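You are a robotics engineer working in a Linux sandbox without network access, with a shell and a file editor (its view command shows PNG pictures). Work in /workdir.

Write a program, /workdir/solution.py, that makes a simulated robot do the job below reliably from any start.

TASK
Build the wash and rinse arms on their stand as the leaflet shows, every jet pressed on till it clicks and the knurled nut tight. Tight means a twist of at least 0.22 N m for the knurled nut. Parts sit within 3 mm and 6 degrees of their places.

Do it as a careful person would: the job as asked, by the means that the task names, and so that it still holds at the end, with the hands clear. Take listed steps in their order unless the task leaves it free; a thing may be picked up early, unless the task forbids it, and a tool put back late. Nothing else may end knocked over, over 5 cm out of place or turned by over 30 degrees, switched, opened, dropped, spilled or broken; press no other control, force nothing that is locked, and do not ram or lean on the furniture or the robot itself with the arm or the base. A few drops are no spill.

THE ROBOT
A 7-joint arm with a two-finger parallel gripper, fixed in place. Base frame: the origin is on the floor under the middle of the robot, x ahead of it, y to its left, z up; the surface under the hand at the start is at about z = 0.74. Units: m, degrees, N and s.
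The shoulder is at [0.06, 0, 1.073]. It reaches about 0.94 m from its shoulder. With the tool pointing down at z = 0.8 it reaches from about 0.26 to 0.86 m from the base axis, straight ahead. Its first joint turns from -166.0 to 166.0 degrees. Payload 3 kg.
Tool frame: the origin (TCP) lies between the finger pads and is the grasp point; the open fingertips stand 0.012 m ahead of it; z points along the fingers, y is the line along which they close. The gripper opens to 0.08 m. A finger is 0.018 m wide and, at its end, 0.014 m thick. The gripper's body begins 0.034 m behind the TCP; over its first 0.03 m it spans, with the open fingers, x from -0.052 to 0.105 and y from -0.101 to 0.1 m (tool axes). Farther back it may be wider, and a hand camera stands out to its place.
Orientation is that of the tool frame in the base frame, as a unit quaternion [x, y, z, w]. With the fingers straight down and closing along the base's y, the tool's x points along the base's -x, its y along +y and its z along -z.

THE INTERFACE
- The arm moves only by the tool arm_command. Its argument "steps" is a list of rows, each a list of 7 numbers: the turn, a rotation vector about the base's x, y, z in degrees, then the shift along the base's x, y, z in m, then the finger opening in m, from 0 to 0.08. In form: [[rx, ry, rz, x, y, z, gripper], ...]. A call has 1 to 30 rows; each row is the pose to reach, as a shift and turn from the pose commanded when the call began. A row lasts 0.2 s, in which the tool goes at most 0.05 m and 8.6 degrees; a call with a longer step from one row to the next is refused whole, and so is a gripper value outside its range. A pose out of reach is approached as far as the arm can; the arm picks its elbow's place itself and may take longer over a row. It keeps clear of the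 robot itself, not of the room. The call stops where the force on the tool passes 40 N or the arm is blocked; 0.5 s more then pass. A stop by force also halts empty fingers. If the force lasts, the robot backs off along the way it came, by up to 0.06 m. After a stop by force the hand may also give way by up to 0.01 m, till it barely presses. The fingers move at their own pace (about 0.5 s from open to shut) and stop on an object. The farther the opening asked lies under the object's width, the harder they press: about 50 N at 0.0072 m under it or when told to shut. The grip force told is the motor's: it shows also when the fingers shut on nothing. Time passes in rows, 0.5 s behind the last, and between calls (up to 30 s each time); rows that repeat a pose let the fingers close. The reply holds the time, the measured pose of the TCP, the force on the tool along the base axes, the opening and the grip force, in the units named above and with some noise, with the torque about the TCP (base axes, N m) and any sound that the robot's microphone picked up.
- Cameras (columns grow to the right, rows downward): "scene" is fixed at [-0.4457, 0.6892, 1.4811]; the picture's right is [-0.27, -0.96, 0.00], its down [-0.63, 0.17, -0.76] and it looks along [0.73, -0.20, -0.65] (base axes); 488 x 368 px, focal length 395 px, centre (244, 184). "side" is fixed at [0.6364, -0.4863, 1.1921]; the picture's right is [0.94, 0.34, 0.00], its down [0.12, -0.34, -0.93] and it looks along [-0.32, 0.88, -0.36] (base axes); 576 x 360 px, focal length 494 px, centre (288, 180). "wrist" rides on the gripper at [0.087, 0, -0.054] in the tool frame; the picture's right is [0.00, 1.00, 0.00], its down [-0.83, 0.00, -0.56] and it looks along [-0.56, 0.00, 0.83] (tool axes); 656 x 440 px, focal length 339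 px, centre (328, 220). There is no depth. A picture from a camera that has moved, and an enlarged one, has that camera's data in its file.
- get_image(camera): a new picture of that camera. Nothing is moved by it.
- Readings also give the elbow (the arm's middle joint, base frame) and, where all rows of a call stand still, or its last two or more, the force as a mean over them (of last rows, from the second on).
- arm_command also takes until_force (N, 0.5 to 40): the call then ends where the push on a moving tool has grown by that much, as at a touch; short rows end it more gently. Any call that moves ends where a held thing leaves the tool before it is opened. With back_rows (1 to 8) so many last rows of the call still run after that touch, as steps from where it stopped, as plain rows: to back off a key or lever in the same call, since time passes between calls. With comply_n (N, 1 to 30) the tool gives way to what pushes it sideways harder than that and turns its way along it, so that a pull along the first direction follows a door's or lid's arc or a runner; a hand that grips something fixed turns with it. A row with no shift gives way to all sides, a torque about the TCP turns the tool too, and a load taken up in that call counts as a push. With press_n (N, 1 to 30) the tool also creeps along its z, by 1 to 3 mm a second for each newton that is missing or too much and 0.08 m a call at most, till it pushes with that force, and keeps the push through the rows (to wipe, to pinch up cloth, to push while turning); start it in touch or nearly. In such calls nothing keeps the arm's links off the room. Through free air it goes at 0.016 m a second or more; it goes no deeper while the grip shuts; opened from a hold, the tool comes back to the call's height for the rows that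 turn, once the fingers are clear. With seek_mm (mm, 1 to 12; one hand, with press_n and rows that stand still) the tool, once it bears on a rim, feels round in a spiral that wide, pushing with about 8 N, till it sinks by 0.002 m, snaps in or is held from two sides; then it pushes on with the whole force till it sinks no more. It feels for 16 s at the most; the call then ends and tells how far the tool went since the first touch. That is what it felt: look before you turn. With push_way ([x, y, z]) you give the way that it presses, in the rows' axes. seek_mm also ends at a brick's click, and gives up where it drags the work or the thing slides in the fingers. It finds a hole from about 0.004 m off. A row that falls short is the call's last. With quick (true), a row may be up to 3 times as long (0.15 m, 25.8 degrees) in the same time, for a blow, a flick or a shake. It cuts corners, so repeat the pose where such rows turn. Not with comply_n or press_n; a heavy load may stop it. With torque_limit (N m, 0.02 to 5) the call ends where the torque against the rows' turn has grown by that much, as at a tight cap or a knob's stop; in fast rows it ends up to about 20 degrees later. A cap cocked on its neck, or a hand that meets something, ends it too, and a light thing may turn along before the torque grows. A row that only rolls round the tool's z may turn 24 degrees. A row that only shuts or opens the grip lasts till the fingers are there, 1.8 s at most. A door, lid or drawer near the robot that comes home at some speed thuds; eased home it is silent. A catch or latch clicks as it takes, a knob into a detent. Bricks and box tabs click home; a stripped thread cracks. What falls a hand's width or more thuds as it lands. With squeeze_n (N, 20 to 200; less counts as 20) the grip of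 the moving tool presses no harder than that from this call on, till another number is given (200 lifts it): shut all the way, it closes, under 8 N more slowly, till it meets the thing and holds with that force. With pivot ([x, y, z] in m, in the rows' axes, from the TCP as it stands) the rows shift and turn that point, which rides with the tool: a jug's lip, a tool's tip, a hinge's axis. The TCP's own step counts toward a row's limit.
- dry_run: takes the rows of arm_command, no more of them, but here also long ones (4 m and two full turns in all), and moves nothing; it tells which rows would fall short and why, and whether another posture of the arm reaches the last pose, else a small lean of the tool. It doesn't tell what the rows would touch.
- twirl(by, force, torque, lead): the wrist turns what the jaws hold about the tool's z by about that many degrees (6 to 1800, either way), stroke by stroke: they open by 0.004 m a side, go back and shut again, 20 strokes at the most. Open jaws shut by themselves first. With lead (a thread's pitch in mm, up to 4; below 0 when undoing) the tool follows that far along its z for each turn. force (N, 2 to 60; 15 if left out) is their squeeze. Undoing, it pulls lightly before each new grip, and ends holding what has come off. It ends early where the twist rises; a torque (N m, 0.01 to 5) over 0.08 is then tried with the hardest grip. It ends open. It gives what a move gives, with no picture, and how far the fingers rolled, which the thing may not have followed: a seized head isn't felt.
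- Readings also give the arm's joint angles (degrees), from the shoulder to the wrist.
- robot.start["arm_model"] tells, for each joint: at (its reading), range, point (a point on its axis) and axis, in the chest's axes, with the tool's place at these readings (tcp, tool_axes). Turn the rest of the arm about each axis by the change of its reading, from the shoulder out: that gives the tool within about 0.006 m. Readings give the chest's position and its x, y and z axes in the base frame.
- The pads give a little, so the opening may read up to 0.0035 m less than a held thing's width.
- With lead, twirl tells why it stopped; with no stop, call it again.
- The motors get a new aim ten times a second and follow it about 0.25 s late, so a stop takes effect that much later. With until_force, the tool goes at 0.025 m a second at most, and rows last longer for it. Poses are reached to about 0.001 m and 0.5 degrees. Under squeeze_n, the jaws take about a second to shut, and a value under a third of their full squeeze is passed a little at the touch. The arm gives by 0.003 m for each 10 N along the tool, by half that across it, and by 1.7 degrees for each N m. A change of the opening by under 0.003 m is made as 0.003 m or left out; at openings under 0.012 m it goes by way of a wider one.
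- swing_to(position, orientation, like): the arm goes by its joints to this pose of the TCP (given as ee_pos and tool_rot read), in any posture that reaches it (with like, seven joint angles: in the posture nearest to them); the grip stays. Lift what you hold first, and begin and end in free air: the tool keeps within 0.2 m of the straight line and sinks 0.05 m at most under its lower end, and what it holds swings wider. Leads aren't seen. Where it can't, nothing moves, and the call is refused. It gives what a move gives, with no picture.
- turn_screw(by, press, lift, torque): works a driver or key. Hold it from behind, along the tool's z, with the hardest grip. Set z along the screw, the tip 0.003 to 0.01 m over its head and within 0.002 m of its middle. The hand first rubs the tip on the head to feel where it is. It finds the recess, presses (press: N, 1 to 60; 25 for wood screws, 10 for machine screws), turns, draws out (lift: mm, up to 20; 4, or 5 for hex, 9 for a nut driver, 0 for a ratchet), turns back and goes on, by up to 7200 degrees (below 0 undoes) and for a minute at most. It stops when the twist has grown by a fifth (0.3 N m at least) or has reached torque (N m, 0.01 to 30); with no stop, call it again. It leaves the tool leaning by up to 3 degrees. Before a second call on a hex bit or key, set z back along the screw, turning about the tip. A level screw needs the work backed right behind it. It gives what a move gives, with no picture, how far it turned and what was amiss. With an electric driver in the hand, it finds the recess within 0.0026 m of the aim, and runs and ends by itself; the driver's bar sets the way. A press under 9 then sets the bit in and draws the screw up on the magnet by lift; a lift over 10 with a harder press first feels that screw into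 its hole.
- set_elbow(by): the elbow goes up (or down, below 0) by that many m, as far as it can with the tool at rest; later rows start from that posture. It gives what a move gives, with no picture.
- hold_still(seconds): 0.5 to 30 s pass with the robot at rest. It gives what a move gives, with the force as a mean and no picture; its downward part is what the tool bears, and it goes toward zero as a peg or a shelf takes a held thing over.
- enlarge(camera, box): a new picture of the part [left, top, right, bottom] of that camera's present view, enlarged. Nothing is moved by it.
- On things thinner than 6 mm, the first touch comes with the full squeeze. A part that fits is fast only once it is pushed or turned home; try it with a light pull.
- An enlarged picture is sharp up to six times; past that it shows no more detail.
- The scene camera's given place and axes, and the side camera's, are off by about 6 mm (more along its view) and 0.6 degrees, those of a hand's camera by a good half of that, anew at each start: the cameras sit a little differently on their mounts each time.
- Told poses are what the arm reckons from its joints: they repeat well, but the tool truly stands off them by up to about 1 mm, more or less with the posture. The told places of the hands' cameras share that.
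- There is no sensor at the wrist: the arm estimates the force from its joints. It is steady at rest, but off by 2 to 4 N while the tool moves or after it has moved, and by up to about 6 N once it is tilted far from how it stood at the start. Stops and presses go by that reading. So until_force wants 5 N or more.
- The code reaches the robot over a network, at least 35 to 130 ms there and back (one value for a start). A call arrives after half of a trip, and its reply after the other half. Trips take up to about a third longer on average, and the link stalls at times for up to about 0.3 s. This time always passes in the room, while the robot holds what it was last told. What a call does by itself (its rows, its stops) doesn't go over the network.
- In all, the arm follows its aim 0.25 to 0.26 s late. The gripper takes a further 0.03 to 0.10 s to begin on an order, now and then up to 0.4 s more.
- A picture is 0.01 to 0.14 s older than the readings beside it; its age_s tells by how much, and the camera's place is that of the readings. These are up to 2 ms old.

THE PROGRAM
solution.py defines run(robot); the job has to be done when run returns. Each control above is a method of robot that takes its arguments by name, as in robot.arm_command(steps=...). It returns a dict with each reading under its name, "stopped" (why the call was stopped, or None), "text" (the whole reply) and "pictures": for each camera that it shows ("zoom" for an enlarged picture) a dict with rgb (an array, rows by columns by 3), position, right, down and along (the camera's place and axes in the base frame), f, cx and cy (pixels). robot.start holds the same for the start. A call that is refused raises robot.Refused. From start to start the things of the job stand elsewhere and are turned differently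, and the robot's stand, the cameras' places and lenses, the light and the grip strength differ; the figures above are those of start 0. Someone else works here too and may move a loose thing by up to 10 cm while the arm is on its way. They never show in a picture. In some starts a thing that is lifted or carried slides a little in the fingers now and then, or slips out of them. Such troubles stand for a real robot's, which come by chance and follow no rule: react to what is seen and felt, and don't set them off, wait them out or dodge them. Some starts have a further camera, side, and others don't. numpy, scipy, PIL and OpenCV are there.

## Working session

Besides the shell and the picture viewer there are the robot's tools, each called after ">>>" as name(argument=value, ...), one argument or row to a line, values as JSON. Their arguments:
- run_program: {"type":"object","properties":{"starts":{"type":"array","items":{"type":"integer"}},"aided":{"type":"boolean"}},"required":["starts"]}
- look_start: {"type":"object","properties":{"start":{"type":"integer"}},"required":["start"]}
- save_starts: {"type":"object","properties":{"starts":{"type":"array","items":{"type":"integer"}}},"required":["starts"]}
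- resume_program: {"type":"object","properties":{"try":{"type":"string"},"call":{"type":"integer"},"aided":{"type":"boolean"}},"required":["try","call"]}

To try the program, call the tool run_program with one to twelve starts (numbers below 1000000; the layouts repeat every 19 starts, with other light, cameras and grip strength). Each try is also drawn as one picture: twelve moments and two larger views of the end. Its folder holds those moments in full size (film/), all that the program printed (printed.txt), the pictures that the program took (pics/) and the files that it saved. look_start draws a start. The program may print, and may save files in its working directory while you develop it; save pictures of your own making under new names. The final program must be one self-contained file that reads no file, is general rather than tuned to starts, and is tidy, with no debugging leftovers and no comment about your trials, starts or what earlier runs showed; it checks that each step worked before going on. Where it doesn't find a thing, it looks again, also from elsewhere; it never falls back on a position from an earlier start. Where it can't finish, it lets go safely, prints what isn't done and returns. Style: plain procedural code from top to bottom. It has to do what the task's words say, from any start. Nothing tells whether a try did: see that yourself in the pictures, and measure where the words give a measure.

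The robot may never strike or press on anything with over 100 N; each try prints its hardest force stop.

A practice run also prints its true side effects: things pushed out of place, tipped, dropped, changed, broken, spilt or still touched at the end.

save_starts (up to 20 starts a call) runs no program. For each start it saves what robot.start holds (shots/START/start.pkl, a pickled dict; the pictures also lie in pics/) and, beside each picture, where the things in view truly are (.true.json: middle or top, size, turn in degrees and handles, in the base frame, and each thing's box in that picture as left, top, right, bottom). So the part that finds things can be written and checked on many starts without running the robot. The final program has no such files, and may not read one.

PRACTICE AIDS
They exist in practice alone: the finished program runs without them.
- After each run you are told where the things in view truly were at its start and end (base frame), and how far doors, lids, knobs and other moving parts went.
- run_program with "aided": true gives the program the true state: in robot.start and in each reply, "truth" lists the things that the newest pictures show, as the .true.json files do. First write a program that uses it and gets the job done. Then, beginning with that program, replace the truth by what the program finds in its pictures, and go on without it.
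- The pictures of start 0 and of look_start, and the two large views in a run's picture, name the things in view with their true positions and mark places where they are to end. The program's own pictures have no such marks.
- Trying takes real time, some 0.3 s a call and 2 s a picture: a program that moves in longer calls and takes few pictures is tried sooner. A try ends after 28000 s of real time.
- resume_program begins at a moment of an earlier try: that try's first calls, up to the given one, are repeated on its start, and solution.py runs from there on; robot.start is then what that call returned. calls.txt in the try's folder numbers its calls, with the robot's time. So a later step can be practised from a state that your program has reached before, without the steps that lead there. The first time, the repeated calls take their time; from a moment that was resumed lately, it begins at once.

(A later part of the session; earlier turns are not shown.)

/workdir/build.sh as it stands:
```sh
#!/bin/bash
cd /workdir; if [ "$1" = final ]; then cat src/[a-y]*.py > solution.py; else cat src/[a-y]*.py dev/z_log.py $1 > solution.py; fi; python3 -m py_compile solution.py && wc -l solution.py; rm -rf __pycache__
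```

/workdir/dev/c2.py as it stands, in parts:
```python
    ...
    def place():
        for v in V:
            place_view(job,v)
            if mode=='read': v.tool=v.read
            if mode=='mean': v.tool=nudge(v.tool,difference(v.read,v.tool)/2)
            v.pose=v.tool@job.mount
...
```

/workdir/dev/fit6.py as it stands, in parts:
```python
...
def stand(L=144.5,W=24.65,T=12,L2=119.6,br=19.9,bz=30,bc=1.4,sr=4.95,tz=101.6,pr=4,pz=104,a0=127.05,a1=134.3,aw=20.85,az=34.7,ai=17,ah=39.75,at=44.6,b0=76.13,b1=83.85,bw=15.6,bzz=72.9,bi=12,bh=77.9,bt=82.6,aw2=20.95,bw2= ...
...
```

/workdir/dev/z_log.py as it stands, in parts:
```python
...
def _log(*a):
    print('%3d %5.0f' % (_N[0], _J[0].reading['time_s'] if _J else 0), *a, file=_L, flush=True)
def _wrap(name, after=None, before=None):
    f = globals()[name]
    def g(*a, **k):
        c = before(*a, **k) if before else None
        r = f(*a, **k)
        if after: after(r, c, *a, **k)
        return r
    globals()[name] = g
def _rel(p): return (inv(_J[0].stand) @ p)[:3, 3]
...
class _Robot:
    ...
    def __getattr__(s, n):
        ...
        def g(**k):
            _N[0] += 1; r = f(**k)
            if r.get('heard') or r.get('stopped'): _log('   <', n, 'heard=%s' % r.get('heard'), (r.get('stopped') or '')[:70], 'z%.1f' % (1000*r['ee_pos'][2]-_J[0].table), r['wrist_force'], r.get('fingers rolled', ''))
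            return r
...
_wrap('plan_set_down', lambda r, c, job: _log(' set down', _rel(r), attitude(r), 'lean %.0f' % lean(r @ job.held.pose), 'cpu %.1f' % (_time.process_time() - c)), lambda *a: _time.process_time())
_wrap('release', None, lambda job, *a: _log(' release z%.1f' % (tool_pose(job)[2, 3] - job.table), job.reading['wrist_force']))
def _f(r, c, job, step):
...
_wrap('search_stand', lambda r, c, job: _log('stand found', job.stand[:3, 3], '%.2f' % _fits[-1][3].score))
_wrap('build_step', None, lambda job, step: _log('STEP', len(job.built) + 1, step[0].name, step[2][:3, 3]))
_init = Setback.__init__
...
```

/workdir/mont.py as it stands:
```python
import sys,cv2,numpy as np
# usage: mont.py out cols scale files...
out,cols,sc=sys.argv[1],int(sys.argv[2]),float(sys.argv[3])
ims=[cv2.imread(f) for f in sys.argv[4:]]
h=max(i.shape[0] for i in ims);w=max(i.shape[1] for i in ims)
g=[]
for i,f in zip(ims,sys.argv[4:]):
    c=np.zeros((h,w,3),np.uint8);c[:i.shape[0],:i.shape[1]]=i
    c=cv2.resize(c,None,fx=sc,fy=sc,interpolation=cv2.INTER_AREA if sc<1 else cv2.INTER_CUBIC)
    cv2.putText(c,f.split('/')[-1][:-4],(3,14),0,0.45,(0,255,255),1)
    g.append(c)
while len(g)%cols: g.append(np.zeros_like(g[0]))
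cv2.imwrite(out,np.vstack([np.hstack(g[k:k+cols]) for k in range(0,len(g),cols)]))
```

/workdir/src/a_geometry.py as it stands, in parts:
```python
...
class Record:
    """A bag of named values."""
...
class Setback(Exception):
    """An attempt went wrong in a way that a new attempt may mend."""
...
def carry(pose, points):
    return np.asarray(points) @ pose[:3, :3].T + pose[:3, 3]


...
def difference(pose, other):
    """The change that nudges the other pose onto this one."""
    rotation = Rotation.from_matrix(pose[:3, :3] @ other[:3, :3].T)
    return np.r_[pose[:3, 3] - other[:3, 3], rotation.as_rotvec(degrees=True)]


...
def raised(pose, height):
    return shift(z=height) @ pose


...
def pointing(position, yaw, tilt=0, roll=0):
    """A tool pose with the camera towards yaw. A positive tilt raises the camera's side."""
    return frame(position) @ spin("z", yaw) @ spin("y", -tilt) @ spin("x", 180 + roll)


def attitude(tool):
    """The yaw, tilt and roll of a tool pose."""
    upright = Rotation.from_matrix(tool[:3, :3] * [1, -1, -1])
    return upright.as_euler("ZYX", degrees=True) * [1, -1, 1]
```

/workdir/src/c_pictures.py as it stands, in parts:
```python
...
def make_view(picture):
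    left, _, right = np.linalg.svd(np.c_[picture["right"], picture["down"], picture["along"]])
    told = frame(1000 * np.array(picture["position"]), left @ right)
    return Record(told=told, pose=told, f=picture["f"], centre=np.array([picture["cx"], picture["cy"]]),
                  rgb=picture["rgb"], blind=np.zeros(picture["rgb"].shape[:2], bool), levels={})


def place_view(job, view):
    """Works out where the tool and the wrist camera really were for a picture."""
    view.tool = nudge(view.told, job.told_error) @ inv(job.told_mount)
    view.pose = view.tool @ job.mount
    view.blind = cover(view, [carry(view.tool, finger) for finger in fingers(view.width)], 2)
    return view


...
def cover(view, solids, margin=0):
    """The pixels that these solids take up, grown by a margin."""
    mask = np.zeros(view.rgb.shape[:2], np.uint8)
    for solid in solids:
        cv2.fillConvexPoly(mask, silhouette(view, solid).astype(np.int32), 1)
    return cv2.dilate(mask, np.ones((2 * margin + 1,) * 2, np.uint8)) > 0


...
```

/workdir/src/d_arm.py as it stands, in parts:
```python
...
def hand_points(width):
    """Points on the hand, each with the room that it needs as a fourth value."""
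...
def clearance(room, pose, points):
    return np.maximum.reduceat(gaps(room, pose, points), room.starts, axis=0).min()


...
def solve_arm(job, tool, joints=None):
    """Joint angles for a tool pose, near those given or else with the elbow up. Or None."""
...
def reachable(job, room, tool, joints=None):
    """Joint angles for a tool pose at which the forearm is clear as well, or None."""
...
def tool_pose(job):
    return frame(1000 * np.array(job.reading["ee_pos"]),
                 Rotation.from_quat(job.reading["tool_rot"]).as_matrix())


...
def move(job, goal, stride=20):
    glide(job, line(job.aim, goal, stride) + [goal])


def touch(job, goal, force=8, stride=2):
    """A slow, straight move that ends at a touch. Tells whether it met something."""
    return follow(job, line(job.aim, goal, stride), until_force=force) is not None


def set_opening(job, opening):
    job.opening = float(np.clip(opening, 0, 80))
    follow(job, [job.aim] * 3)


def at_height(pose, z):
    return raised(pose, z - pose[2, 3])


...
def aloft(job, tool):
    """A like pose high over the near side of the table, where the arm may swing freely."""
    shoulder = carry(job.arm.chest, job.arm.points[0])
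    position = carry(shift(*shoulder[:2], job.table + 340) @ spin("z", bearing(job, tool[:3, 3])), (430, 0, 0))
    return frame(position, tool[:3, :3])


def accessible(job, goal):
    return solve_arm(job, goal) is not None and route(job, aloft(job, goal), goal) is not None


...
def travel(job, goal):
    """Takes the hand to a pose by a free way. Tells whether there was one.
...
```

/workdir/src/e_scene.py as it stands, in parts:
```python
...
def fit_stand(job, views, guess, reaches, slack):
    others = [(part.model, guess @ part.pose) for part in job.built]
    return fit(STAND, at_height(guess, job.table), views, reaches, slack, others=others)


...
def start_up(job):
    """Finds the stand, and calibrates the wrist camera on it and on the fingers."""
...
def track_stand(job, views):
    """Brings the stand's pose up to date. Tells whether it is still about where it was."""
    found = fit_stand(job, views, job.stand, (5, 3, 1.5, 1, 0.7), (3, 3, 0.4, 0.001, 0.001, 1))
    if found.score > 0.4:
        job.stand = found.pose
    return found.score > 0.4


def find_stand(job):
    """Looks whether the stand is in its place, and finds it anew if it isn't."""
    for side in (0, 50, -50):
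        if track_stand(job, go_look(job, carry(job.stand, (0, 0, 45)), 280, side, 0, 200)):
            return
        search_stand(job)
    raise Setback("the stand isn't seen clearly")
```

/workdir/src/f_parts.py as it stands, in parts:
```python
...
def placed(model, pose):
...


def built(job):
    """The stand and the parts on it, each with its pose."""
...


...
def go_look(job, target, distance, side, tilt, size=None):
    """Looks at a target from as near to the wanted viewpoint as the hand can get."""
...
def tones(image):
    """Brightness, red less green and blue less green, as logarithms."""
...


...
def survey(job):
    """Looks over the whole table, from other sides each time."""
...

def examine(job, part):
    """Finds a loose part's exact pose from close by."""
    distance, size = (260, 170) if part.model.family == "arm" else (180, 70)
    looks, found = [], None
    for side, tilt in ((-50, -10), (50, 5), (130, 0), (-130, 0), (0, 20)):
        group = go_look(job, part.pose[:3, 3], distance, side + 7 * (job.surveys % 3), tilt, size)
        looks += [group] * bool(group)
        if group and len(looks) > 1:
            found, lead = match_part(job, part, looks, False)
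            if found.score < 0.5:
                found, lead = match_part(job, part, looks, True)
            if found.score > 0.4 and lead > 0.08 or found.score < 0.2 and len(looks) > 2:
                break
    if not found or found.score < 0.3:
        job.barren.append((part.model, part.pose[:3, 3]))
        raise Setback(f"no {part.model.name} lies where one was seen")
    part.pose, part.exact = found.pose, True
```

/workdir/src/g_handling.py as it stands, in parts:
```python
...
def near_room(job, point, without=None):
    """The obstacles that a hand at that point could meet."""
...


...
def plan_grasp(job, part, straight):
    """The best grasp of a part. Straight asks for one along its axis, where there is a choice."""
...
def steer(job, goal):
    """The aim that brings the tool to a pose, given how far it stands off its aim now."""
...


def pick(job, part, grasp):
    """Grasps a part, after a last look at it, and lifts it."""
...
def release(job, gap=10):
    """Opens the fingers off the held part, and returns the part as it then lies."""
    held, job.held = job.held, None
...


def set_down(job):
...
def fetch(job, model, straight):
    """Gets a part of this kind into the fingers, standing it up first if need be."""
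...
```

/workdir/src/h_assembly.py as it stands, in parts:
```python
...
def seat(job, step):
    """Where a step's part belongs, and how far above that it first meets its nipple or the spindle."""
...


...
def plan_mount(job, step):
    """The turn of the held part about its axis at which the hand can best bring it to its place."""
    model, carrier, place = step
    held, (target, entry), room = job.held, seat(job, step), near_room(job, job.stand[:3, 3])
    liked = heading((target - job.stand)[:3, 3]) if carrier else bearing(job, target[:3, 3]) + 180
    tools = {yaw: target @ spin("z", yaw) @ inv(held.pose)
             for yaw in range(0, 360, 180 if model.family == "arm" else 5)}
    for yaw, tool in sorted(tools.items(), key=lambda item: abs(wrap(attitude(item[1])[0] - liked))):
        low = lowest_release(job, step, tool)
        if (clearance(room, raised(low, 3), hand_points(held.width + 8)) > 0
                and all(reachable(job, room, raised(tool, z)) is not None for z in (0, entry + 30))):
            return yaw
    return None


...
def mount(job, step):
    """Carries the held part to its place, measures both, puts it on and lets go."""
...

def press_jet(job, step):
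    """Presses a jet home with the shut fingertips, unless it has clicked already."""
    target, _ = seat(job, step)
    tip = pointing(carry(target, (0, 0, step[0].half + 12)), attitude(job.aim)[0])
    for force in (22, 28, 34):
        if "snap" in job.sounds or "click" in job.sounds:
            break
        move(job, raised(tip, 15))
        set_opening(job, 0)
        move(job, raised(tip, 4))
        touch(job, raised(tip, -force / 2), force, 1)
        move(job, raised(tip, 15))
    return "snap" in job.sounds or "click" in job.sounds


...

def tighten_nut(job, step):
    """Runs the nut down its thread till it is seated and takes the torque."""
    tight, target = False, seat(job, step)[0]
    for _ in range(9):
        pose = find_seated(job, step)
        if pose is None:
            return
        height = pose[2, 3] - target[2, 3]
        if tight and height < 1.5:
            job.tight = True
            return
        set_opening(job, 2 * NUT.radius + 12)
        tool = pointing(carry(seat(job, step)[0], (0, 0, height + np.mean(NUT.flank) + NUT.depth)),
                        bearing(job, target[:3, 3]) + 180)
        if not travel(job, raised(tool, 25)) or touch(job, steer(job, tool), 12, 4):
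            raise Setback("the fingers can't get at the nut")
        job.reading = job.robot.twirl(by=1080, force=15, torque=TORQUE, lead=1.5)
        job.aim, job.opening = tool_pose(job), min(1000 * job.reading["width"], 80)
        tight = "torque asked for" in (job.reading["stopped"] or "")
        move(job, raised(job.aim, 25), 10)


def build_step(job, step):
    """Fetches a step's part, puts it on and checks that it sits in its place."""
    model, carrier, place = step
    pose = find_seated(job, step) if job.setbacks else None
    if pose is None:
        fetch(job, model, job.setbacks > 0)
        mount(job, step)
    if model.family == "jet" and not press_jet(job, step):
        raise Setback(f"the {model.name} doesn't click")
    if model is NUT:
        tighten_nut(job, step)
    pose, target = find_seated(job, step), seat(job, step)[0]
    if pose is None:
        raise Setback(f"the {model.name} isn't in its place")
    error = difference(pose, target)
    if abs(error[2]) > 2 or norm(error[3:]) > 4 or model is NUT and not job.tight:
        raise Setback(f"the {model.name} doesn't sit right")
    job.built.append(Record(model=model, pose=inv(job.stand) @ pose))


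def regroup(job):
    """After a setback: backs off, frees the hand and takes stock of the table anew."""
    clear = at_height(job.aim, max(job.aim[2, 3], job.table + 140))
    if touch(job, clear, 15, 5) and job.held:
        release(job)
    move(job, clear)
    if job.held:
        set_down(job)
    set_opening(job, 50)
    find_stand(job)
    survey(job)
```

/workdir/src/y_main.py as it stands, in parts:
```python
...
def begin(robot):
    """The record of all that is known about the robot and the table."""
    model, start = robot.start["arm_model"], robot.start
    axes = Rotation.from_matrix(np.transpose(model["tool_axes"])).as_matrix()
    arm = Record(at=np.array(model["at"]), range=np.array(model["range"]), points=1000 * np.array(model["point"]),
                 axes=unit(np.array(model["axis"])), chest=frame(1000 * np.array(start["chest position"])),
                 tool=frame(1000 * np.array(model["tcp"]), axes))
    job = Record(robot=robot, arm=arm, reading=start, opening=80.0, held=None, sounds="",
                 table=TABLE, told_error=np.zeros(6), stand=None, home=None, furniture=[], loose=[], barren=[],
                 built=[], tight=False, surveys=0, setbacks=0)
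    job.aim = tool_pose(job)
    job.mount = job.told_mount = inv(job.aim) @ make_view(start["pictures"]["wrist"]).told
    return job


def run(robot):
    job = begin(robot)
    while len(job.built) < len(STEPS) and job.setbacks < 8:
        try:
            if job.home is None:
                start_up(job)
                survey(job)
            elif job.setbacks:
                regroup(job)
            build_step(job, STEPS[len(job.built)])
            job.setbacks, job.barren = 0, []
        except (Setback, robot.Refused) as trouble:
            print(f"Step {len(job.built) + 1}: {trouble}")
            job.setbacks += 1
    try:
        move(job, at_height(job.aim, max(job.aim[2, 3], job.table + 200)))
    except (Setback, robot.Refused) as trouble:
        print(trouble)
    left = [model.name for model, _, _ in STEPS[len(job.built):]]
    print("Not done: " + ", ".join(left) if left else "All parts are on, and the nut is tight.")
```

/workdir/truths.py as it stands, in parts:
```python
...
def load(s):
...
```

```bash
cd /workdir && python3 - <<'E'
p='src/d_arm.py'; s=open(p).read()
s=s.replace('(430, 0, 0))','(520, 0, 0))'); open(p,'w').write(s)

p='src/f_parts.py'; s=open(p).read()
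s=s.replace('''def examine(job, part):''','''def mistaken(job, model, pose, views):
    """Whether a jet's colour is that of another kind."""
    pixels = np.vstack([view.rgb[cover(view, placed(model, pose))] for view in views])
    hue = (np.median(tones(pixels), axis=0) - job.table_tone)[1:]
    return model is not min((BLACK_JET, RED_JET, BLUE_JET), key=lambda jet: norm(hue - jet.tint[0][1:]))


def examine(job, part):''')
s=s.replace('''    if not found or found.score < 0.3:
''','''    if not found or found.score < 0.3 or part.model.family == "jet" and mistaken(job, part.model, found.pose, looks[0]):
''')
open(p,'w').write(s)

p='src/h_assembly.py'; s=open(p).read()
s=s.replace('''                and all(reachable(job, room, raised(tool, z)) is not None for z in (0, entry + 30))):''','''                and reachable(job, room, tool) is not None and accessible(job, raised(tool, entry + 30))):''')
a=s.index('def press_jet'); b=s.index('def tighten_nut')
s=s[:a]+'''def clicked(job):
    return "snap" in job.sounds or "click" in job.sounds


def press_jet(job, step):
    """Presses a jet with the shut fingertips, harder each time, till it clicks."""
    top, room = carry(seat(job, step)[0], (0, 0, step[0].half + 12)), near_room(job, job.stand[:3, 3])
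    for angle in sorted(range(-180, 180, 15), key=abs):
        tip = pointing(top, attitude(job.aim)[0] + angle)
        if clearance(room, tip, hand_points(0)) > 0 and travel(job, raised(tip, 15)):
            break
    else:
        raise Setback(f"the fingers can't get at the {step[0].name}")
    set_opening(job, 0)
    for force in (22, 28, 33, 38):
        move(job, steer(job, raised(tip, 4)))
        touch(job, raised(job.aim, -8 - force / 2), force, 1)
        move(job, raised(tip, 15))
        if clicked(job):
            return
    raise Setback(f"the {step[0].name} doesn't click")


def find_seated(job, step):
    """Looks at a step's place. Returns the part's pose, there or higher up its peg, or None."""
    model, (target, entry) = step[0], seat(job, step)
    arm, looks = model.family == "arm", []
    for side in (-35, 45, 130):
        group = go_look(job, target[:3, 3], 260 if arm else 180, side, 10, 170 if arm or entry > 40 else 80)
        if not track_stand(job, group):
            continue
        looks.append(group if arm else group[1:])
        target = seat(job, step)[0]
        fits = [fit(model, raised(target, z), sum(looks, []), (2.5, 1.5, 1, 0.7), (0.3, 0.3, 2, 1.5, 1.5, 1),
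                    others=built(job)) for z in np.arange(0, entry + 2, 3)]
        found = max(fits, key=lambda found: found.score)
        if found.score > 0.33 and len(looks) > 1 or found.score > 0.6 and model.family == "jet":
            return found.pose
    return None


def sits_right(job, step, pose):
    error = difference(pose, seat(job, step)[0])
    return norm(error[:3]) < 2.5 and norm(error[3:]) < 4.5


'''+s[b:]
a=s.index('def build_step'); b=s.index('def regroup')
s=s[:a]+'''def build_step(job, step):
    """Fetches a step's part, puts it on and checks that it sits in its place."""
    model = step[0]
    pose = find_seated(job, step) if job.setbacks else None
    if pose is None:
        fetch(job, model, job.setbacks > 0)
        mount(job, step)
    elif model is not NUT and not sits_right(job, step, pose):
        part = Record(model=model, pose=pose, exact=True, tries=job.setbacks)
        job.loose.append(part)
        pick(job, part, plan_grasp(job, part, True))
        mount(job, step)
    if model.family == "jet" and not clicked(job):
        press_jet(job, step)
    if model is NUT:
        tighten_nut(job, step)
    pose = find_seated(job, step)
    if pose is None or not sits_right(job, step, pose):
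        raise Setback(f"the {model.name} doesn't sit in its place")
    job.built.append(Record(model=model, pose=inv(job.stand) @ pose))


'''+s[b:]
s=s.replace('''        if pose is None:
            return
        height = pose[2, 3] - target[2, 3]
        if tight and height < 1.5:
            job.tight = True
            return
''','''        if pose is None:
            break
        height = pose[2, 3] - target[2, 3]
        if tight and height < 1.5:
            return
''')
s=s.replace('''        tight = "torque asked for" in (job.reading["stopped"] or "")
        move(job, raised(job.aim, 25), 10)
''','''        tight = "torque asked for" in (job.reading["stopped"] or "")
        move(job, raised(job.aim, 25), 10)
    raise Setback("the nut doesn't come tight")
''')
a=s.index('def regroup')
s=s[:a]+'''def back_off(job):
    """Lifts the hand clear and empties it. A part that won't come along is let go where it is."""
    clear = at_height(job.aim, max(job.aim[2, 3], job.table + 140))
    if touch(job, clear, 15, 5) and job.held:
        release(job)
    move(job, clear)
    if job.held:
        set_down(job)
'''
open(p,'w').write(s)

p='src/y_main.py'; s=open(p).read()
s=s.replace('built=[], tight=False, surveys','built=[], surveys')
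a=s.index('def run(')
s=s[:a]+'''def run(robot):
    job = begin(robot)
    while len(job.built) < len(STEPS) and job.setbacks < 8:
        try:
            if job.home is None:
                start_up(job)
                survey(job)
            elif job.setbacks:
                back_off(job)
                set_opening(job, 50)
                find_stand(job)
                survey(job)
            build_step(job, STEPS[len(job.built)])
            job.setbacks, job.barren, job.sounds = 0, [], ""
        except (Setback, robot.Refused) as trouble:
            print(f"Step {len(job.built) + 1}: {trouble}")
            job.setbacks += 1
    try:
        back_off(job)
        move(job, at_height(job.aim, max(job.aim[2, 3], job.table + 180)))
    except (Setback, robot.Refused) as trouble:
        print(trouble)
    left = [model.name for model, _, _ in STEPS[len(job.built):]]
    print("Not done: " + ", ".join(left) if left else "All parts are on, and the nut is tight.")
'''
open(p,'w').write(s)

p='dev/z_log.py'; s=open(p).read()
s=s.replace("""_wrap('build_step', None, lambda job, step: _log('STEP', len(job.built) + 1, step[0].name, step[2][:3, 3]))""",
"""_M = {k: v for k, v in globals().items() if isinstance(v, Record) and hasattr(v, 'solids')}
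class _P(_pickle.Pickler):
    def persistent_id(s, o):
        if isinstance(o, _Robot): return 'robot'
        if o is Record: return 'Record'
        if isinstance(o, Record): return next((k for k, v in _M.items() if v is o), None)
def _dump(job, step):
    _log('STEP', len(job.built) + 1, step[0].name, step[2][:3, 3])
    def plain(o):
        if isinstance(o, Record):
            k = next((k for k, v in _M.items() if v is o), None)
            return {'_model': k} if k else {'_rec': {a: plain(b) for a, b in vars(o).items() if a not in ('robot', 'reading')}}
        return type(o)(plain(x) for x in o) if type(o) in (list, tuple) else o
    _pickle.dump(plain(job), open('job%d.pkl' % _N[0], 'wb'))
def _undump(o):
    if isinstance(o, dict): return _M[o['_model']] if '_model' in o else Record(**{a: _undump(b) for a, b in o['_rec'].items()})
    return type(o)(_undump(x) for x in o) if type(o) in (list, tuple) else o
_wrap('build_step', None, _dump)
_wrap('swing', None, lambda job, t: _log('  swing from', np.round(job.reading['joint angles']), 'to', solve_arm(job, t).round()))
_wrap('travel', lambda r, c, job, g: (_time.process_time() - c > 1.5 or not r) and _log('  travel', r, _rel(g), attitude(g), np.round(job.reading['joint angles']), 'cpu %.1f' % (_time.process_time() - c)), lambda *a: _time.process_time())""")
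a=s.index('class _P(');b=s.index('def _dump')
s=s[:a]+s[b:]
s=s.replace("_log('   <', n, 'heard=%s' % r.get('heard'), (r.get('stopped') or '')[:70],","_log('   <', n, r.get('heard') or '', (r.get('stopped') or '').replace('the force on the tool changed by as much as was asked', 'touch').replace('stopped in ', '')[:70],")
s=s.replace("_log(' release z%.1f' % (tool_pose(job)[2, 3] - job.table), job.reading['wrist_force'])","_log(' release z%.1f' % (tool_pose(job)[2, 3] - job.table), job.reading['wrist_force'], np.round(job.reading['joint angles']))")
open(p,'w').write(s)
open('resume.sh','w').write('''#!/bin/bash
# usage: resume.sh runfolder call  -> builds a dev solution that goes on from that STEP
cd /workdir; python3 - "$1" "$2" <<'P'
import sys,base64
b=base64.b64encode(open(f'runs/{sys.argv[1]}/job{sys.argv[2]}.pkl','rb').read()).decode()
open('tmp/resume.py','w').write(f"""
import base64
def begin(robot):
    job = _undump(_pickle.loads(base64.b64decode('{b}'))); job.robot, job.reading = robot, robot.start
    _J.append(job); _N[0] = {sys.argv[2]}
    return job
""")
P
./build.sh "tmp/resume.py $3"
''')
E
chmod +x resume.sh; ./build.sh; cd dev && python3 g1.py "[0,11]"
```

```text
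1606 solution.py
0 
  blue  l90 c149 [-20.  16.] [ 7. 10.] o32 ->t40 l30 0.6s | blue  l91 c172 [-30. -17.] [ 7. 13.] o26 ->t44 l16 0.7s | blue  l90 c137 [55.  0.] [-7. 12.] o32 ->t-32 l3 0.5s
  blue  l90 c181 [-19. -16.] [ 8. 13.] o26 ->t43 l27 0.9s | nut l24 c19 [-9.  0.] [-1.  6.] o50 0.7s | black l132 c225 [ 3. -0.] [ 2. 10.] o34 ->t36 l99 0.2s
  black l90 c129 [-30.  -0.] [ 5. 10.] o34 ->t42 l18 0.2s
11 
  red j l1 c30 [-20.  -1.] [-0.  7.] o34 1.5s | red j l3 c37 [-24.  -3.] [0. 8.] o34 2.0s | blue  l91 c121 [-36.  -0.] [4. 7.] o32 ->t33 l22 0.7s
  blue  l89 c123 [-34.  -0.] [6. 6.] o32 ->t25 l30 0.4s | blue  l90 c121 [-35.  -0.] [4. 7.] o32 ->t32 l23 0.5s | blue  l90 c122 [55.  0.] [-4.  7.] o32 ->t-22 l13 0.2s
  washe l1 c19 [-11.  -0.] [-0.  6.] o52 0.7s | bush l2 c19 [-16.   1.] [0. 8.] o42 1.0s
```

>>> run_program(
  starts=[13,10,3,15],
)

```text
start 13: the program ran to its end; ended at 1015 s after 732 calls; force stops 0; side effects: none; picture: runs/019_start13/film.png
truly, at the start (base frame, m): spray arm stand middle [0.354, 0.406, 0.792], turned -40.0 degrees; thrust washer middle [0.297, 0.693, 0.758], turned -45.0 degrees; long wash arm middle [0.122, 0.691, 0.76], turned 45.0 degrees; spacer bush middle [0.577, 0.463, 0.751], turned 141.0 degrees; short rinse arm middle [0.576, 0.115, 0.758], turned 16.0 degrees; thrust washer middle [0.622, 0.368, 0.758], turned -45.0 degrees; black wash jet middle [0.108, 0.556, 0.757], turned 28.0 degrees; black wash jet middle [0.191, 0.539, 0.757], turned 172.0 degrees; black wash jet middle [0.185, 0.66, 0.757], turned -142.0 degrees; black wash jet middle [0.105, 0.602, 0.757], turned -37.0 degrees; black wash jet middle [0.264, 0.614, 0.757], turned 142.0 degrees; black wash jet middle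 [0.104, 0.49, 0.757], turned -104.0 degrees; red drive jet middle [0.079, 0.794, 0.749], turned -40.0 degrees; red drive jet middle [0.237, 0.726, 0.757], turned 70.0 degrees; blue rinse jet middle [0.488, 0.227, 0.756], turned 145.0 degrees; blue rinse jet middle [0.528, 0.314, 0.756], turned 78.0 degrees
truly, at the end (base frame, m): spray arm stand middle [0.354, 0.406, 0.792], turned -40.0 degrees; thrust washer middle [0.297, 0.693, 0.758], turned -45.0 degrees; long wash arm middle [0.353, 0.406, 0.787], turned -40.0 degrees; spacer bush middle [0.353, 0.406, 0.802], turned 99.0 degrees; short rinse arm middle [0.353, 0.406, 0.823], turned 50.0 degrees; thrust washer middle [0.354, 0.406, 0.772], turned -85.0 degrees; black wash jet middle [0.317, 0.437, 0.801], turned -155.0 degrees; black wash jet middle [0.389, 0.376, 0.801], turned 175.0 degrees; black wash jet middle [0.292, 0.458, 0.801], turned 33.0 degrees; black wash jet middle [0.267, 0.479, 0.801], turned 135.0 degrees; black wash jet middle [0.414, 0.354, 0.801], turned 160.0 degrees; black wash jet middle [0.439, 0.333, 0.801], turned -112.0 degrees; red drive jet middle [0.24, 0.502, 0.801], turned 132.0 degrees; blue rinse jet middle [0.487, 0.225, 0.756], turned -126.0 degrees; blue rinse jet middle [0.531, 0.314, 0.756], turned -7.0 degrees; blue rinse jet middle [0.508, 0.267, 0.756], turned -11.0 degrees
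Step 12: the short arm doesn't sit in its place
Step 12: no short arm lies where one was seen
Step 12: no short arm lies where one was seen
Step 12: no short arm lies where one was seen
Step 12: no short arm lies where one was seen
Step 12: no short arm lies where one was seen
Step 12: no short arm lies where one was seen
Step 12: no short arm lies where one was seen
Not done: short arm, blue jet, blue jet, blue jet, blue jet, washer, nut

start 10: the program ran to its end; ended at 513 s after 413 calls; force stops 0; side effects: arm drive is still touched; picture: runs/019_start10/film.png
truly, at the start (base frame, m): spray arm stand middle [0.464, 0.48, 0.792], turned -48.0 degrees; thrust washer middle [0.402, 0.72, 0.758], turned -46.0 degrees; long wash arm middle [0.228, 0.721, 0.76], turned 44.0 degrees; spacer bush middle [0.665, 0.381, 0.759], turned -44.0 degrees; short rinse arm middle [0.719, 0.237, 0.758], turned 48.0 degrees; thrust washer middle [0.714, 0.412, 0.758], turned -42.0 degrees; black wash jet middle [0.153, 0.717, 0.749], turned -137.0 degrees; black wash jet middle [0.198, 0.552, 0.757], turned 125.0 degrees; black wash jet middle [0.246, 0.59, 0.757], turned 179.0 degrees; black wash jet middle [0.306, 0.595, 0.757], turned -150.0 degrees; black wash jet middle [0.321, 0.662, 0.757], turned -123.0 degrees; black wash jet middle [0.192, 0.76, 0.749], turned -128.0 degrees; red drive jet middle [0.236, 0.808, 0.749], turned -180.0 degrees; red drive jet middle [0.372, 0.785, 0.757], turned 128.0 degrees; blue rinse jet middle [0.603, 0.127, 0.756], turned 101.0 degrees; blue rinse jet middle [0.562, 0.156, 0.756], turned -23.0 degrees
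truly, at the end (base frame, m): spray arm stand middle [0.464, 0.48, 0.792], turned -48.0 degrees; thrust washer middle [0.464, 0.48, 0.772], turned -117.0 degrees; long wash arm middle [0.464, 0.48, 0.787], turned 133.0 degrees; spacer bush middle [0.665, 0.381, 0.759], turned -44.0 degrees; short rinse arm middle [0.719, 0.237, 0.758], turned 48.0 degrees; thrust washer middle [0.714, 0.412, 0.758], turned -42.0 degrees; black wash jet middle [0.388, 0.563, 0.801], turned 55.0 degrees; black wash jet middle [0.433, 0.515, 0.801], turned -54.0 degrees; black wash jet middle [0.541, 0.397, 0.801], turned 179.0 degrees; black wash jet middle [0.496, 0.445, 0.801], turned -150.0 degrees; black wash jet middle [0.518, 0.421, 0.801], turned -125.0 degrees; black wash jet middle [0.41, 0.539, 0.801], turned 48.0 degrees; red drive jet middle [0.171, 0.51, 1.075], turned -180.0 degrees; red drive jet middle [0.564, 0.371, 0.8], turned -174.0 degrees; blue rinse jet middle [0.603, 0.127, 0.756], turned 101.0 degrees; blue rinse jet middle [0.562, 0.156, 0.756], turned -23.0 degrees
Step 10: it found no way there; nothing moved
Step 10: it found no way there; nothing moved
Step 10: it found no way there; nothing moved
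Step 10: it found no way there; nothing moved
Step 10: it found no way there; nothing moved
Step 10: it found no way there; nothing moved
Step 10: it found no way there; nothing moved
Step 10: it found no way there; nothing moved
it found no way there; nothing moved
Not done: red jet, bush, short arm, blue jet, blue jet, blue jet, blue jet, washer, nut

start 3: the program ran to its end; ended at 1040 s after 751 calls; force stops 0; side effects: none; picture: runs/019_start3/film.png
truly, at the start (base frame, m): spray arm stand middle [0.413, 0.404, 0.792], turned -45.0 degrees; thrust washer middle [0.332, 0.658, 0.758], turned -45.0 degrees; long wash arm middle [0.158, 0.655, 0.76], turned 45.0 degrees; spacer bush middle [0.705, 0.293, 0.759], turned -28.0 degrees; short rinse arm middle [0.655, 0.158, 0.758], turned 45.0 degrees; thrust washer middle [0.658, 0.332, 0.758], turned -45.0 degrees; black wash jet middle [0.165, 0.534, 0.757], turned -52.0 degrees; black wash jet middle [0.245, 0.606, 0.757], turned 143.0 degrees; black wash jet middle [0.294, 0.576, 0.757], turned 33.0 degrees; black wash jet middle [0.189, 0.431, 0.749], turned 47.0 degrees; black wash jet middle [0.19, 0.497, 0.757], turned 23.0 degrees; black wash jet middle [0.192, 0.558, 0.757], turned 118.0 degrees; red drive jet middle [0.299, 0.725, 0.757], turned 126.0 degrees; red drive jet middle [0.351, 0.756, 0.749], turned -7.0 degrees; blue rinse jet middle [0.704, 0.13, 0.748], turned -120.0 degrees; blue rinse jet middle [0.484, 0.104, 0.756], turned -18.0 degrees
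truly, at the end (base frame, m): spray arm stand middle [0.413, 0.404, 0.792], turned -45.0 degrees; long wash arm middle [0.413, 0.405, 0.787], turned -45.0 degrees; spacer bush middle [0.413, 0.405, 0.802], turned -57.0 degrees; short rinse arm middle [0.412, 0.404, 0.823], turned 45.0 degrees; thrust washer middle [0.658, 0.332, 0.758], turned -45.0 degrees; black wash jet middle [0.333, 0.485, 0.801], turned 125.0 degrees; black wash jet middle [0.379, 0.438, 0.801], turned -35.0 degrees; black wash jet middle [0.446, 0.371, 0.801], turned 43.0 degrees; black wash jet middle [0.469, 0.348, 0.801], turned -8.0 degrees; black wash jet middle [0.492, 0.324, 0.801], turned 20.0 degrees; black wash jet middle [0.356, 0.461, 0.801], turned -23.0 degrees; red drive jet middle [0.517, 0.299, 0.801], turned 121.0 degrees; red drive jet middle [0.308, 0.51, 0.801], turned -99.0 degrees; blue rinse jet middle [0.704, 0.13, 0.748], turned -120.0 degrees; blue rinse jet middle [0.485, 0.106, 0.756], turned 65.0 degrees; blue rinse jet middle [0.427, 0.196, 0.748], turned 99.0 degrees
Step 12: the short arm doesn't sit in its place
Step 12: no short arm lies where one was seen
Step 12: no short arm lies where one was seen
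Step 12: the stand isn't in sight
Step 12: no short arm lies where one was seen
Step 12: no short arm lies where one was seen
Step 12: no short arm lies where one was seen
Step 12: no short arm lies where one was seen
Not done: short arm, blue jet, blue jet, blue jet, blue jet, washer, nut

start 15: the program ran to its end; ended at 1193 s after 836 calls; force stops 0; side effects: none; picture: runs/019_start15/film.png
truly, at the start (base frame, m): spray arm stand middle [0.426, 0.535, 0.792], turned -46.0 degrees; thrust washer middle [0.332, 0.799, 0.758], turned -45.0 degrees; long wash arm middle [0.158, 0.797, 0.76], turned 45.0 degrees; spacer bush middle [0.736, 0.498, 0.751], turned 86.0 degrees; short rinse arm middle [0.582, 0.288, 0.758], turned 48.0 degrees; thrust washer middle [0.658, 0.474, 0.758], turned -45.0 degrees; black wash jet middle [0.268, 0.691, 0.757], turned 153.0 degrees; black wash jet middle [0.205, 0.701, 0.757], turned -136.0 degrees; black wash jet middle [0.245, 0.638, 0.749], turned -78.0 degrees; black wash jet middle [0.169, 0.565, 0.749], turned 151.0 degrees; black wash jet middle [0.215, 0.75, 0.757], turned -58.0 degrees; black wash jet middle [0.148, 0.7, 0.757], turned -169.0 degrees; red drive jet middle [0.269, 0.819, 0.757], turned 137.0 degrees; red drive jet middle [0.276, 0.743, 0.757], turned -45.0 degrees; blue rinse jet middle [0.771, 0.275, 0.748], turned -137.0 degrees; blue rinse jet middle [0.438, 0.296, 0.756], turned -43.0 degrees
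truly, at the end (base frame, m): spray arm stand middle [0.426, 0.535, 0.792], turned -46.0 degrees; thrust washer middle [0.332, 0.799, 0.758], turned -45.0 degrees; long wash arm middle [0.426, 0.535, 0.787], turned -46.0 degrees; spacer bush middle [0.426, 0.535, 0.802], turned 71.0 degrees; short rinse arm middle [0.426, 0.536, 0.823], turned 44.0 degrees; black wash jet middle [0.481, 0.478, 0.801], turned 162.0 degrees; black wash jet middle [0.458, 0.502, 0.801], turned -72.0 degrees; black wash jet middle [0.504, 0.454, 0.801], turned 151.0 degrees; black wash jet middle [0.37, 0.593, 0.801], turned 132.0 degrees; black wash jet middle [0.347, 0.616, 0.801], turned 4.0 degrees; red drive jet middle [0.322, 0.641, 0.801], turned 41.0 degrees; red drive jet middle [0.529, 0.429, 0.801], turned -39.0 degrees; blue rinse jet middle [0.771, 0.275, 0.748], turned -137.0 degrees; blue rinse jet middle [0.44, 0.297, 0.756], turned 42.0 degrees; blue rinse jet middle [0.477, 0.323, 0.756], turned 23.0 degrees; blue rinse jet middle [0.548, 0.179, 0.756], turned -33.0 degrees
Step 12: the short arm doesn't sit in its place
Step 12: no short arm lies where one was seen
Step 12: no short arm lies where one was seen
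Step 12: no short arm lies where one was seen
Step 12: no short arm lies where one was seen
Step 12: no short arm lies where one was seen
Step 12: no short arm lies where one was seen
Step 12: no short arm lies where one was seen
Not done: short arm, blue jet, blue jet, blue jet, blue jet, washer, nut
```

```bash
cd /workdir && for s in 13 15; do grep -A22 -m1 "STEP 11" runs/019_start$s/log.txt | cut -c1-150; echo; done; grep -B3 -A9 "STEP 10" runs/019_start10/log.txt | cut -c1-170 | head -16;  grep -h swing runs/019_*/log.txt | cut -c1-140 | awk 'NR%5==0' | head -20
```

```text
372   493 STEP 11 bush [ 0.  0. 62.]
378   500  match bush 2 False 0.76+0.49 [134.3 186.7  11.5] lean 1 
378   500  grasp cost 3 [-81.9  -1.    1. ] [ 0. -0.  8.] open 42 True cpu 0.2
386   510  picked sc 0.80 [ 0.1 -0.2 -0.1  0.5  0.4  0. ] w 24.9
389   513  grip 0.90/0.91 [-0.1  0.1  0.4 -0.4  1.8  0.1] d031
391   513  seat True 0.72 [-0.1 -0.3  0.7 -0.  -0.  -0.1] d032
393   516  threaded at [0. 0.] yaw [-124.9   -1.2    0.7]
394   519  release z75.1 [-0.2, -0.6, 1.8] [ 41.  20.  12. 137. -12.  22.   8.]
402   527  seated 0.55 [-0.5  0.2 -0.1  1.6 -1.7 -0.1] d033
402   527 STEP 12 short arm [ 0.   0.  79.5]
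409   537  match short arm 2 False 0.57+0.57 [357.7 -80.1  14. ] lean 0 
409   537  grasp cost 6 [-164.    -0.4    0.1] [35.3  0.   7.5] open 39 True cpu 0.1
417   548  picked sc 0.63 [-0.2  0.4 -0.1  0.1 -0.2 -0.1] w 21.6
420   551  grip 0.72/0.71 [-0.3 -0.   0.  -0.1  0.5  0.2] d034
422   551  seat True 0.56 [-0.1 -0.1 -0.   0.  -0.   0. ] d035
424   555  threaded at [0. 0.] yaw [-129.8   -0.3    0.1]
425   557  release z88.0 [1.2, -1.4, 0.5] [ 46.  22.   7. 130.  -6.  28.   8.]
436   568  seated None d036
436   568 SETBACK the short arm doesn't sit in its place
457   598 survey sho(-389,24|0.44) blu(216,-52|0.30) blu(242,2|0.30) blu(206,-6|0.28) blu(194,44|0.25) nut(184,-92|0.21) was(-230,186|0.25)
457   598 STEP 12 short arm [ 0.   0.  79.5]
466   611  seated None d037
473   621  match short arm 2 False 0.20+0.20 [-390.    26.2    5.4] lean 11 d038

374   540 STEP 11 bush [ 0.  0. 62.]
380   547  match bush 2 False 0.31+0.08 [242.9 198.7  10.7] lean 84 d031
380   547  match bush 2 True 0.65+0.65 [242.5 198.1  11.5] lean 1 
380   547  grasp cost 20 [-110.4  -16.4    0.4] [0. 0. 8.] open 42 True cpu 0.9
388   560  picked sc 0.75 [-0.1 -0.  -0.2  0.4  0.   0. ] w 25.0
391   563  grip 0.94/0.94 [-0.2  0.  -0.  -0.1  1.7  0.1] d032
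393   563  seat True 0.73 [ 0.6 -0.3  0.6 -0.  -0.   0.1] d033
395   567  threaded at [ 0. -0.] yaw [-125.6  -16.4    0.3]
396   570  release z74.9 [0.5, -1.2, -2.1] [ 42.  36.  11. 116. -25.  14.  20.]
404   579  seated 0.54 [-0.4  0.4 -0.3  1.  -1.4 -0.1] d034
404   579 STEP 12 short arm [ 0.   0.  79.5]
410   589  match short arm 2 False 0.55+0.55 [286.9 -59.7  13.8] lean 0 
410   589  grasp cost 5 [-131.5   -0.3   -0.3] [35.3 -0.   7.5] open 39 True cpu 0.1
418   600  picked sc 0.66 [-0.5  0.8 -0.   0.1 -0.1 -0.1] w 21.5
421   603  grip 0.74/0.75 [0.1 0.1 0.  0.3 0.3 0.4] d035
423   603  seat True 0.51 [-0.1  0.4 -0.1  0.  -0.   0. ] d036
425   607  threaded at [0. 0.] yaw [-135.3   -0.2   -0.4]
426   609  release z87.5 [0.5, 0.0, -2.0] [ 44.  42.  13.  94. -12.  44.  18.]
437   621  seated None d037
437   621 SETBACK the short arm doesn't sit in its place
456   650   swing from [  6. -28.  70. 130.   8.  50.  61.] to [ 30.  -1.   0. 117.   4.  71.  27.]
463   659 survey sho(-245,-299|0.33) blu(340,-160|0.27) blu(426,62|0.27) blu(186,-110|0.25) blu(182,-156|0.23) nut(228,-58|0.31) was(-256,120|0.28)
463   659 STEP 12 short arm [ 0.   0.  79.5]

338   450  release z66.8 [-1.3, -1.2, 2.7] [ -6.  46.  41. 108. -22.  38. -88.]
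344   457    < arm_command snap row 17: touch; the commanded pose now lies on the row's line, as far a z82.0 [-0.8, -1.6, 1.6] 
349   467  seated 0.84 [ 0.1  1.2 -0.4 -1.1  1.3 -0. ] d027
349   467 STEP 10 red jet [-148.     0.    17.5]
355   475  match red jet 2 False 0.89+0.27 [-395.6   48.9   10. ] lean 0 
355   475  grasp cost 21 [-61.5 -15.1  -0.1] [-0.5 -0.   5.6] open 34 True cpu 1.0
363   485  picked sc 0.89 [ 0.1  0.1 -0.1 -0.1 -0.1  0. ] w 16.5
364   488   swing from [-36.  25. 115. 132. -17.  49. -30.] to [ 68.  -6.  -1. 126. -19.  59.  96.]
369   490  grip 0.87/0.87 [ 0.2  0.   0.1  0.   0.6 -0. ] d028
369   490  set down [-209.  -141.7   23.5] [-61.5 -13.   -0. ] lean 3 cpu 0.1
370   491   swing from [-36.  25. 115. 132. -17.  49. -30.] to [ 71.  -9.   0. 130.  12.  51. -55.]
375   493  grip 0.87/0.87 [-0.  0.  0. -0.  0.  0.] d029
375   493  set down [-208.9 -141.7   23.4] [-61.5 -14.    0. ] lean 2 cpu 0.1
364   488   swing from [-36.  25. 115. 132. -17.  49. -30.] to [ 68.  -6.  -1. 126. -19.  59.  96.]
394   504   swing from [-36.  25. 115. 132. -17.  49. -30.] to [ 71. -10.   0. 131.  14.  50. -56.]
175   222   swing from [ -7.  27. 101. 119. -32.  73. -34.] to [ 85.  -5.   0. 123.   1.  62. -62.]
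477   630   swing from [  24.  -10.   60.  123.   10.   62. -154.] to [ 86.  -8.   0. 128.  17.  55. 104.]
609   830   swing from [  87.   -5.   13.  123.    1.   62. -149.] to [ 54.  -5.  -0. 123.   0.  62.  -0.]
  5     4   swing from [ 59.  -5.   2. 123.   0.  62.  62.] to [ 54.  -4.   0. 117.  -0.  75.  -0.]
456   650   swing from [  6. -28.  70. 130.   8.  50.  61.] to [ 30.  -1.   0. 117.   4.  71.  27.]
507   716   swing from [ 53.  -0.   2. 116.  -0.  72.   0.] to [ 96. -10.   0. 124.   0.  74.   0.]
573   806   swing from [ 56.  -0.  -0. 116.   0.  72.   0.] to [ 96. -10.   0. 124.   0.  74.   0.]
638   894   swing from [ 57.  -0.  -1. 116.   0.  73.   0.] to [ 55.  -5.   0. 118.   0.  75.   0.]
706   988   swing from [ 53.  -0.   3. 116.   0.  72.   0.] to [ 55.  -5.   0. 118.   0.  75.   0.]
  5     3   swing from [ 10.  -5.   1. 123.   0.  62.  11.] to [ 47. -25.   0. 138.  -0.  75.  -0.]
500   660   swing from [  5. -28.  68. 132.  10.  47.  54.] to [ 80.  -8.  -0. 130. -26.  54.  86.]
553   746   swing from [-79.  -0.  -5. 116.  -0.  72.  -0.] to [ 96. -10.   0. 124.  -0.  74.  -0.]
573   772   swing from [-32.  -0.  -2. 116.  -0.  72.  -0.] to [-65. -16.   0. 129.  -0.  74.  -0.]
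697   955   swing from [  29.   -9.   19.  129.   -6.   53. -128.] to [ 67.  -6.   0. 124.   6.  60. 102.]
```

```bash
cd /workdir && python3 mont.py tmp/m.png 1 0.9 runs/019_start13/d036_none.jpg runs/019_start15/d037_none.jpg; grep -n -B6 -A4 "Step\|no way" runs/019_start10/log.txt | head -5; sed -n 360,372p runs/019_start10/calls.txt; grep -A30 "STEP 12" runs/019_start3/log.txt | grep -v "^.*match" | cut -c1-150| tail -22
```

```text
360 480.3 s arm_command
361 482.0 s arm_command
362 483.4 s arm_command
363 484.9 s arm_command
364 488.4 s arm_command
365 489.2 s arm_command
366 490.1 s arm_command
367 490.2 s get_image
368 490.2 s enlarge
369 491.4 s arm_command
370 492.2 s arm_command
371 493.2 s arm_command
372 493.2 s get_image
536   717   travel False [ 49.9 -50.9 222.9] [-91.1  -0.    0. ] [ 147.  -16.  -86.  146.  -27.   53. -180.] cpu 0.1
--
601   810 STEP 12 short arm [ 0.   0.  79.5]
610   824  seated None d050
611   826   swing from [  23.   -9.   25.  129.   -4.   53. -129.] to [ 88.  -8.  -0. 129. -10.  54.  56.]
621   842 SETBACK no short arm lies where one was seen
643   875 survey sho(-383,44|0.46) blu(262,-158|0.27) blu(158,-136|0.26) blu(400,10|0.25) blu(188,-196|0.19) nut(262,-112|0.14) was(222,126|0.11)
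643   875 STEP 12 short arm [ 0.   0.  79.5]
652   890  seated None d055
662   905 SETBACK no short arm lies where one was seen
680   930   swing from [  5. -27.  69. 130.   6.  50.  62.] to [ 24.  -3.   0. 121.   8.  66.  64.]
687   939 survey sho(-7,-236|0.31) blu(260,-160|0.18) blu(188,-196|0.17) blu(158,-134|0.14) blu(398,10|0.12) nut(262,-112|0.17) was(226,126|0.05)
687   939 STEP 12 short arm [ 0.   0.  79.5]
696   953  seated None d060
697   955   swing from [  29.   -9.   19.  129.   -6.   53. -128.] to [ 67.  -6.   0. 124.   6.  60. 102.]
708   974 SETBACK no short arm lies where one was seen
728  1004 survey sho(-383,44|0.49) blu(158,-136|0.25) blu(188,-196|0.23) blu(262,-160|0.23) blu(400,10|0.17) nut(262,-112|0.09) was(224,126|0.08)
728  1004 STEP 12 short arm [ 0.   0.  79.5]
737  1017  seated None d065
738  1019   swing from [  60.   -8.  -11.  129.  -12.   54. -124.] to [ 88.  -8.  -0. 129. -10.  54.  56.]
748  1035 SETBACK no short arm lies where one was seen
751  1040 END cpu 103
```

View /workdir/tmp/m.png

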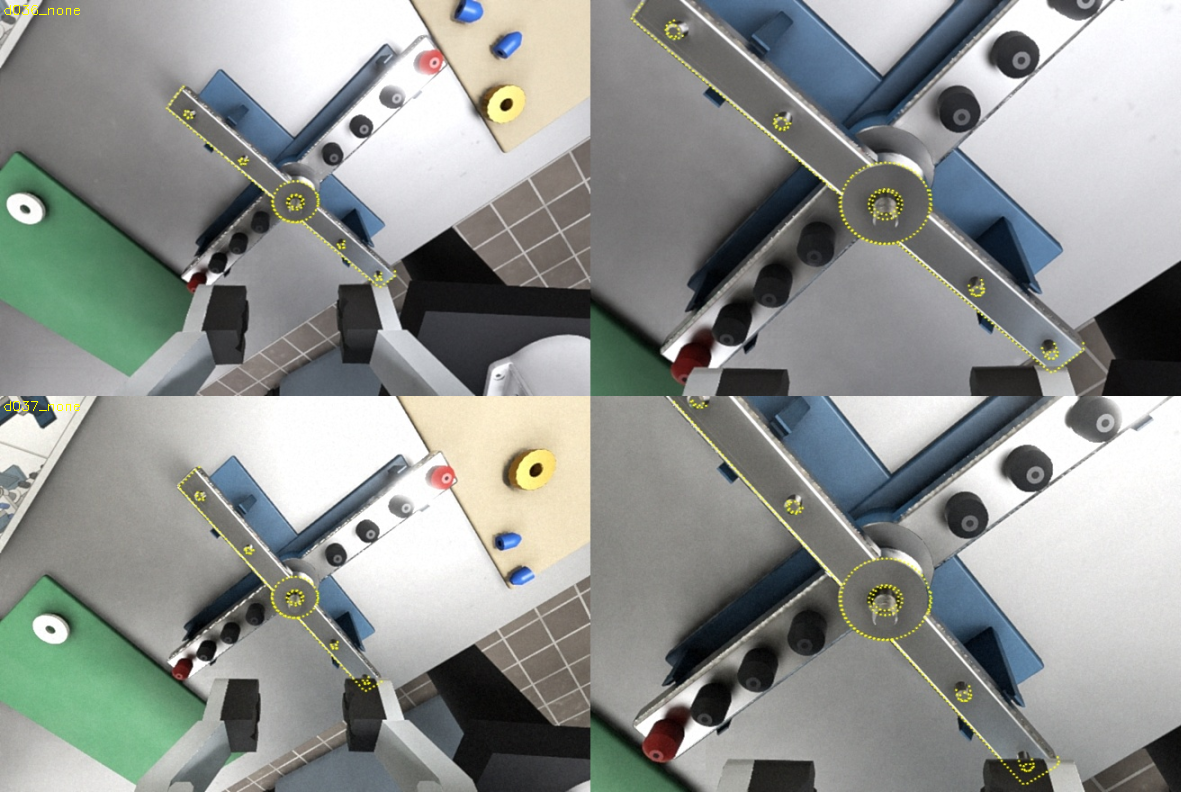

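```bash
cd /workdir && cat >> dev/lib.py <<'E'
def load_job(run,call):
    M={k:v for k,v in globals().items() if isinstance(v,Record) and hasattr(v,'solids')}
    def un(o):
        if isinstance(o,dict): return M[o['_model']] if '_model' in o else Record(**{a:un(b) for a,b in o['_rec'].items()})
        return type(o)(un(x) for x in o) if type(o) in (list,tuple) else o
    return un(pickle.load(open(f'/workdir/runs/{run}/job{call}.pkl','rb')))
def load_views(job,run,first,last,width=50):
    """wrist views taken by calls first..last, in groups"""
    from PIL import Image
    calls=[l.split() for l in open(f'/workdir/runs/{run}/calls.txt') if l[0].isdigit()]
    nums=[(int(c[0]),c[3]) for c in calls if c[3] in('get_image','enlarge')]
    out=[]
    for k,(n,kind) in enumerate(nums,1):
        if first<=n<=last:
            f=glob.glob(f'/workdir/runs/{run}/pics/{k:03d}_*.json')[0]
            if 'scene' in f or 'side' in f: continue
            p=json.load(open(f)); p['rgb']=np.array(Image.open(glob.glob(f[:-4]+'[pj][np]g')[0]).convert('RGB'))
            v=make_view(p); v.width=width; v.call=n; place_view(job,v)
            if kind=='enlarge' and out: out[-1].append(v)
            else: out.append([v])
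    return out
E
ls runs/019_start13/pics | tail -3; ls runs/019_start13/pics | wc -l; grep -c -e get_image -e enlarge runs/019_start13/calls.txt
cat > dev/h1.py <<'E'
from lib import *
for run,c,a,b in (('019_start13',402,427,436),('019_start15',404,428,437)):
    job=load_job(run,c); G=load_views(job,run,a,b,30); step=STEPS[11]; t=seat(job,step)[0]
    for g in G:
        f=fit_stand(job,g,job.stand,(5,3,1.5,1,.7),(3,3,.4,.001,.001,1))
        f2=fit(STAND,job.stand,g,(5,3,1.5,1,.7),(3,3,.4,.001,.001,1),others=built(job)[1:]+[(SHORT_ARM,t)])
        h=fit(SHORT_ARM,t,g,(2.5,1.5,1,.7),(.3,.3,2,1.5,1.5,1),others=built(job))
        print(g[0].call,'%.2f %.2f'%(f.score,f2.score),difference(f.pose,job.stand),'%.2f'%h.score,difference(h.pose,t))
E
cd dev; python3 h1.py
```

```text
783_wrist.png
784_zoom.json
784_zoom.png
660
327Traceback (most recent call last):
  File "/workdir/dev/h1.py", line 3, in <module>
    job=load_job(run,c); G=load_views(job,run,a,b,30); step=STEPS[11]; t=seat(job,step)[0]
                           ~~~~~~~~~~^^^^^^^^^^^^^^^^
  File "/workdir/dev/lib.py", line 68, in load_views
    f=glob.glob(f'/workdir/runs/{run}/pics/{k:03d}_*.json')[0]
      ~~~~~~~~~~~~~~~~~~~~~~~~~~~~~~~~~~~~~~~~~~~~~~~~~~~~~^^^
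IndexError: list index out of range
```

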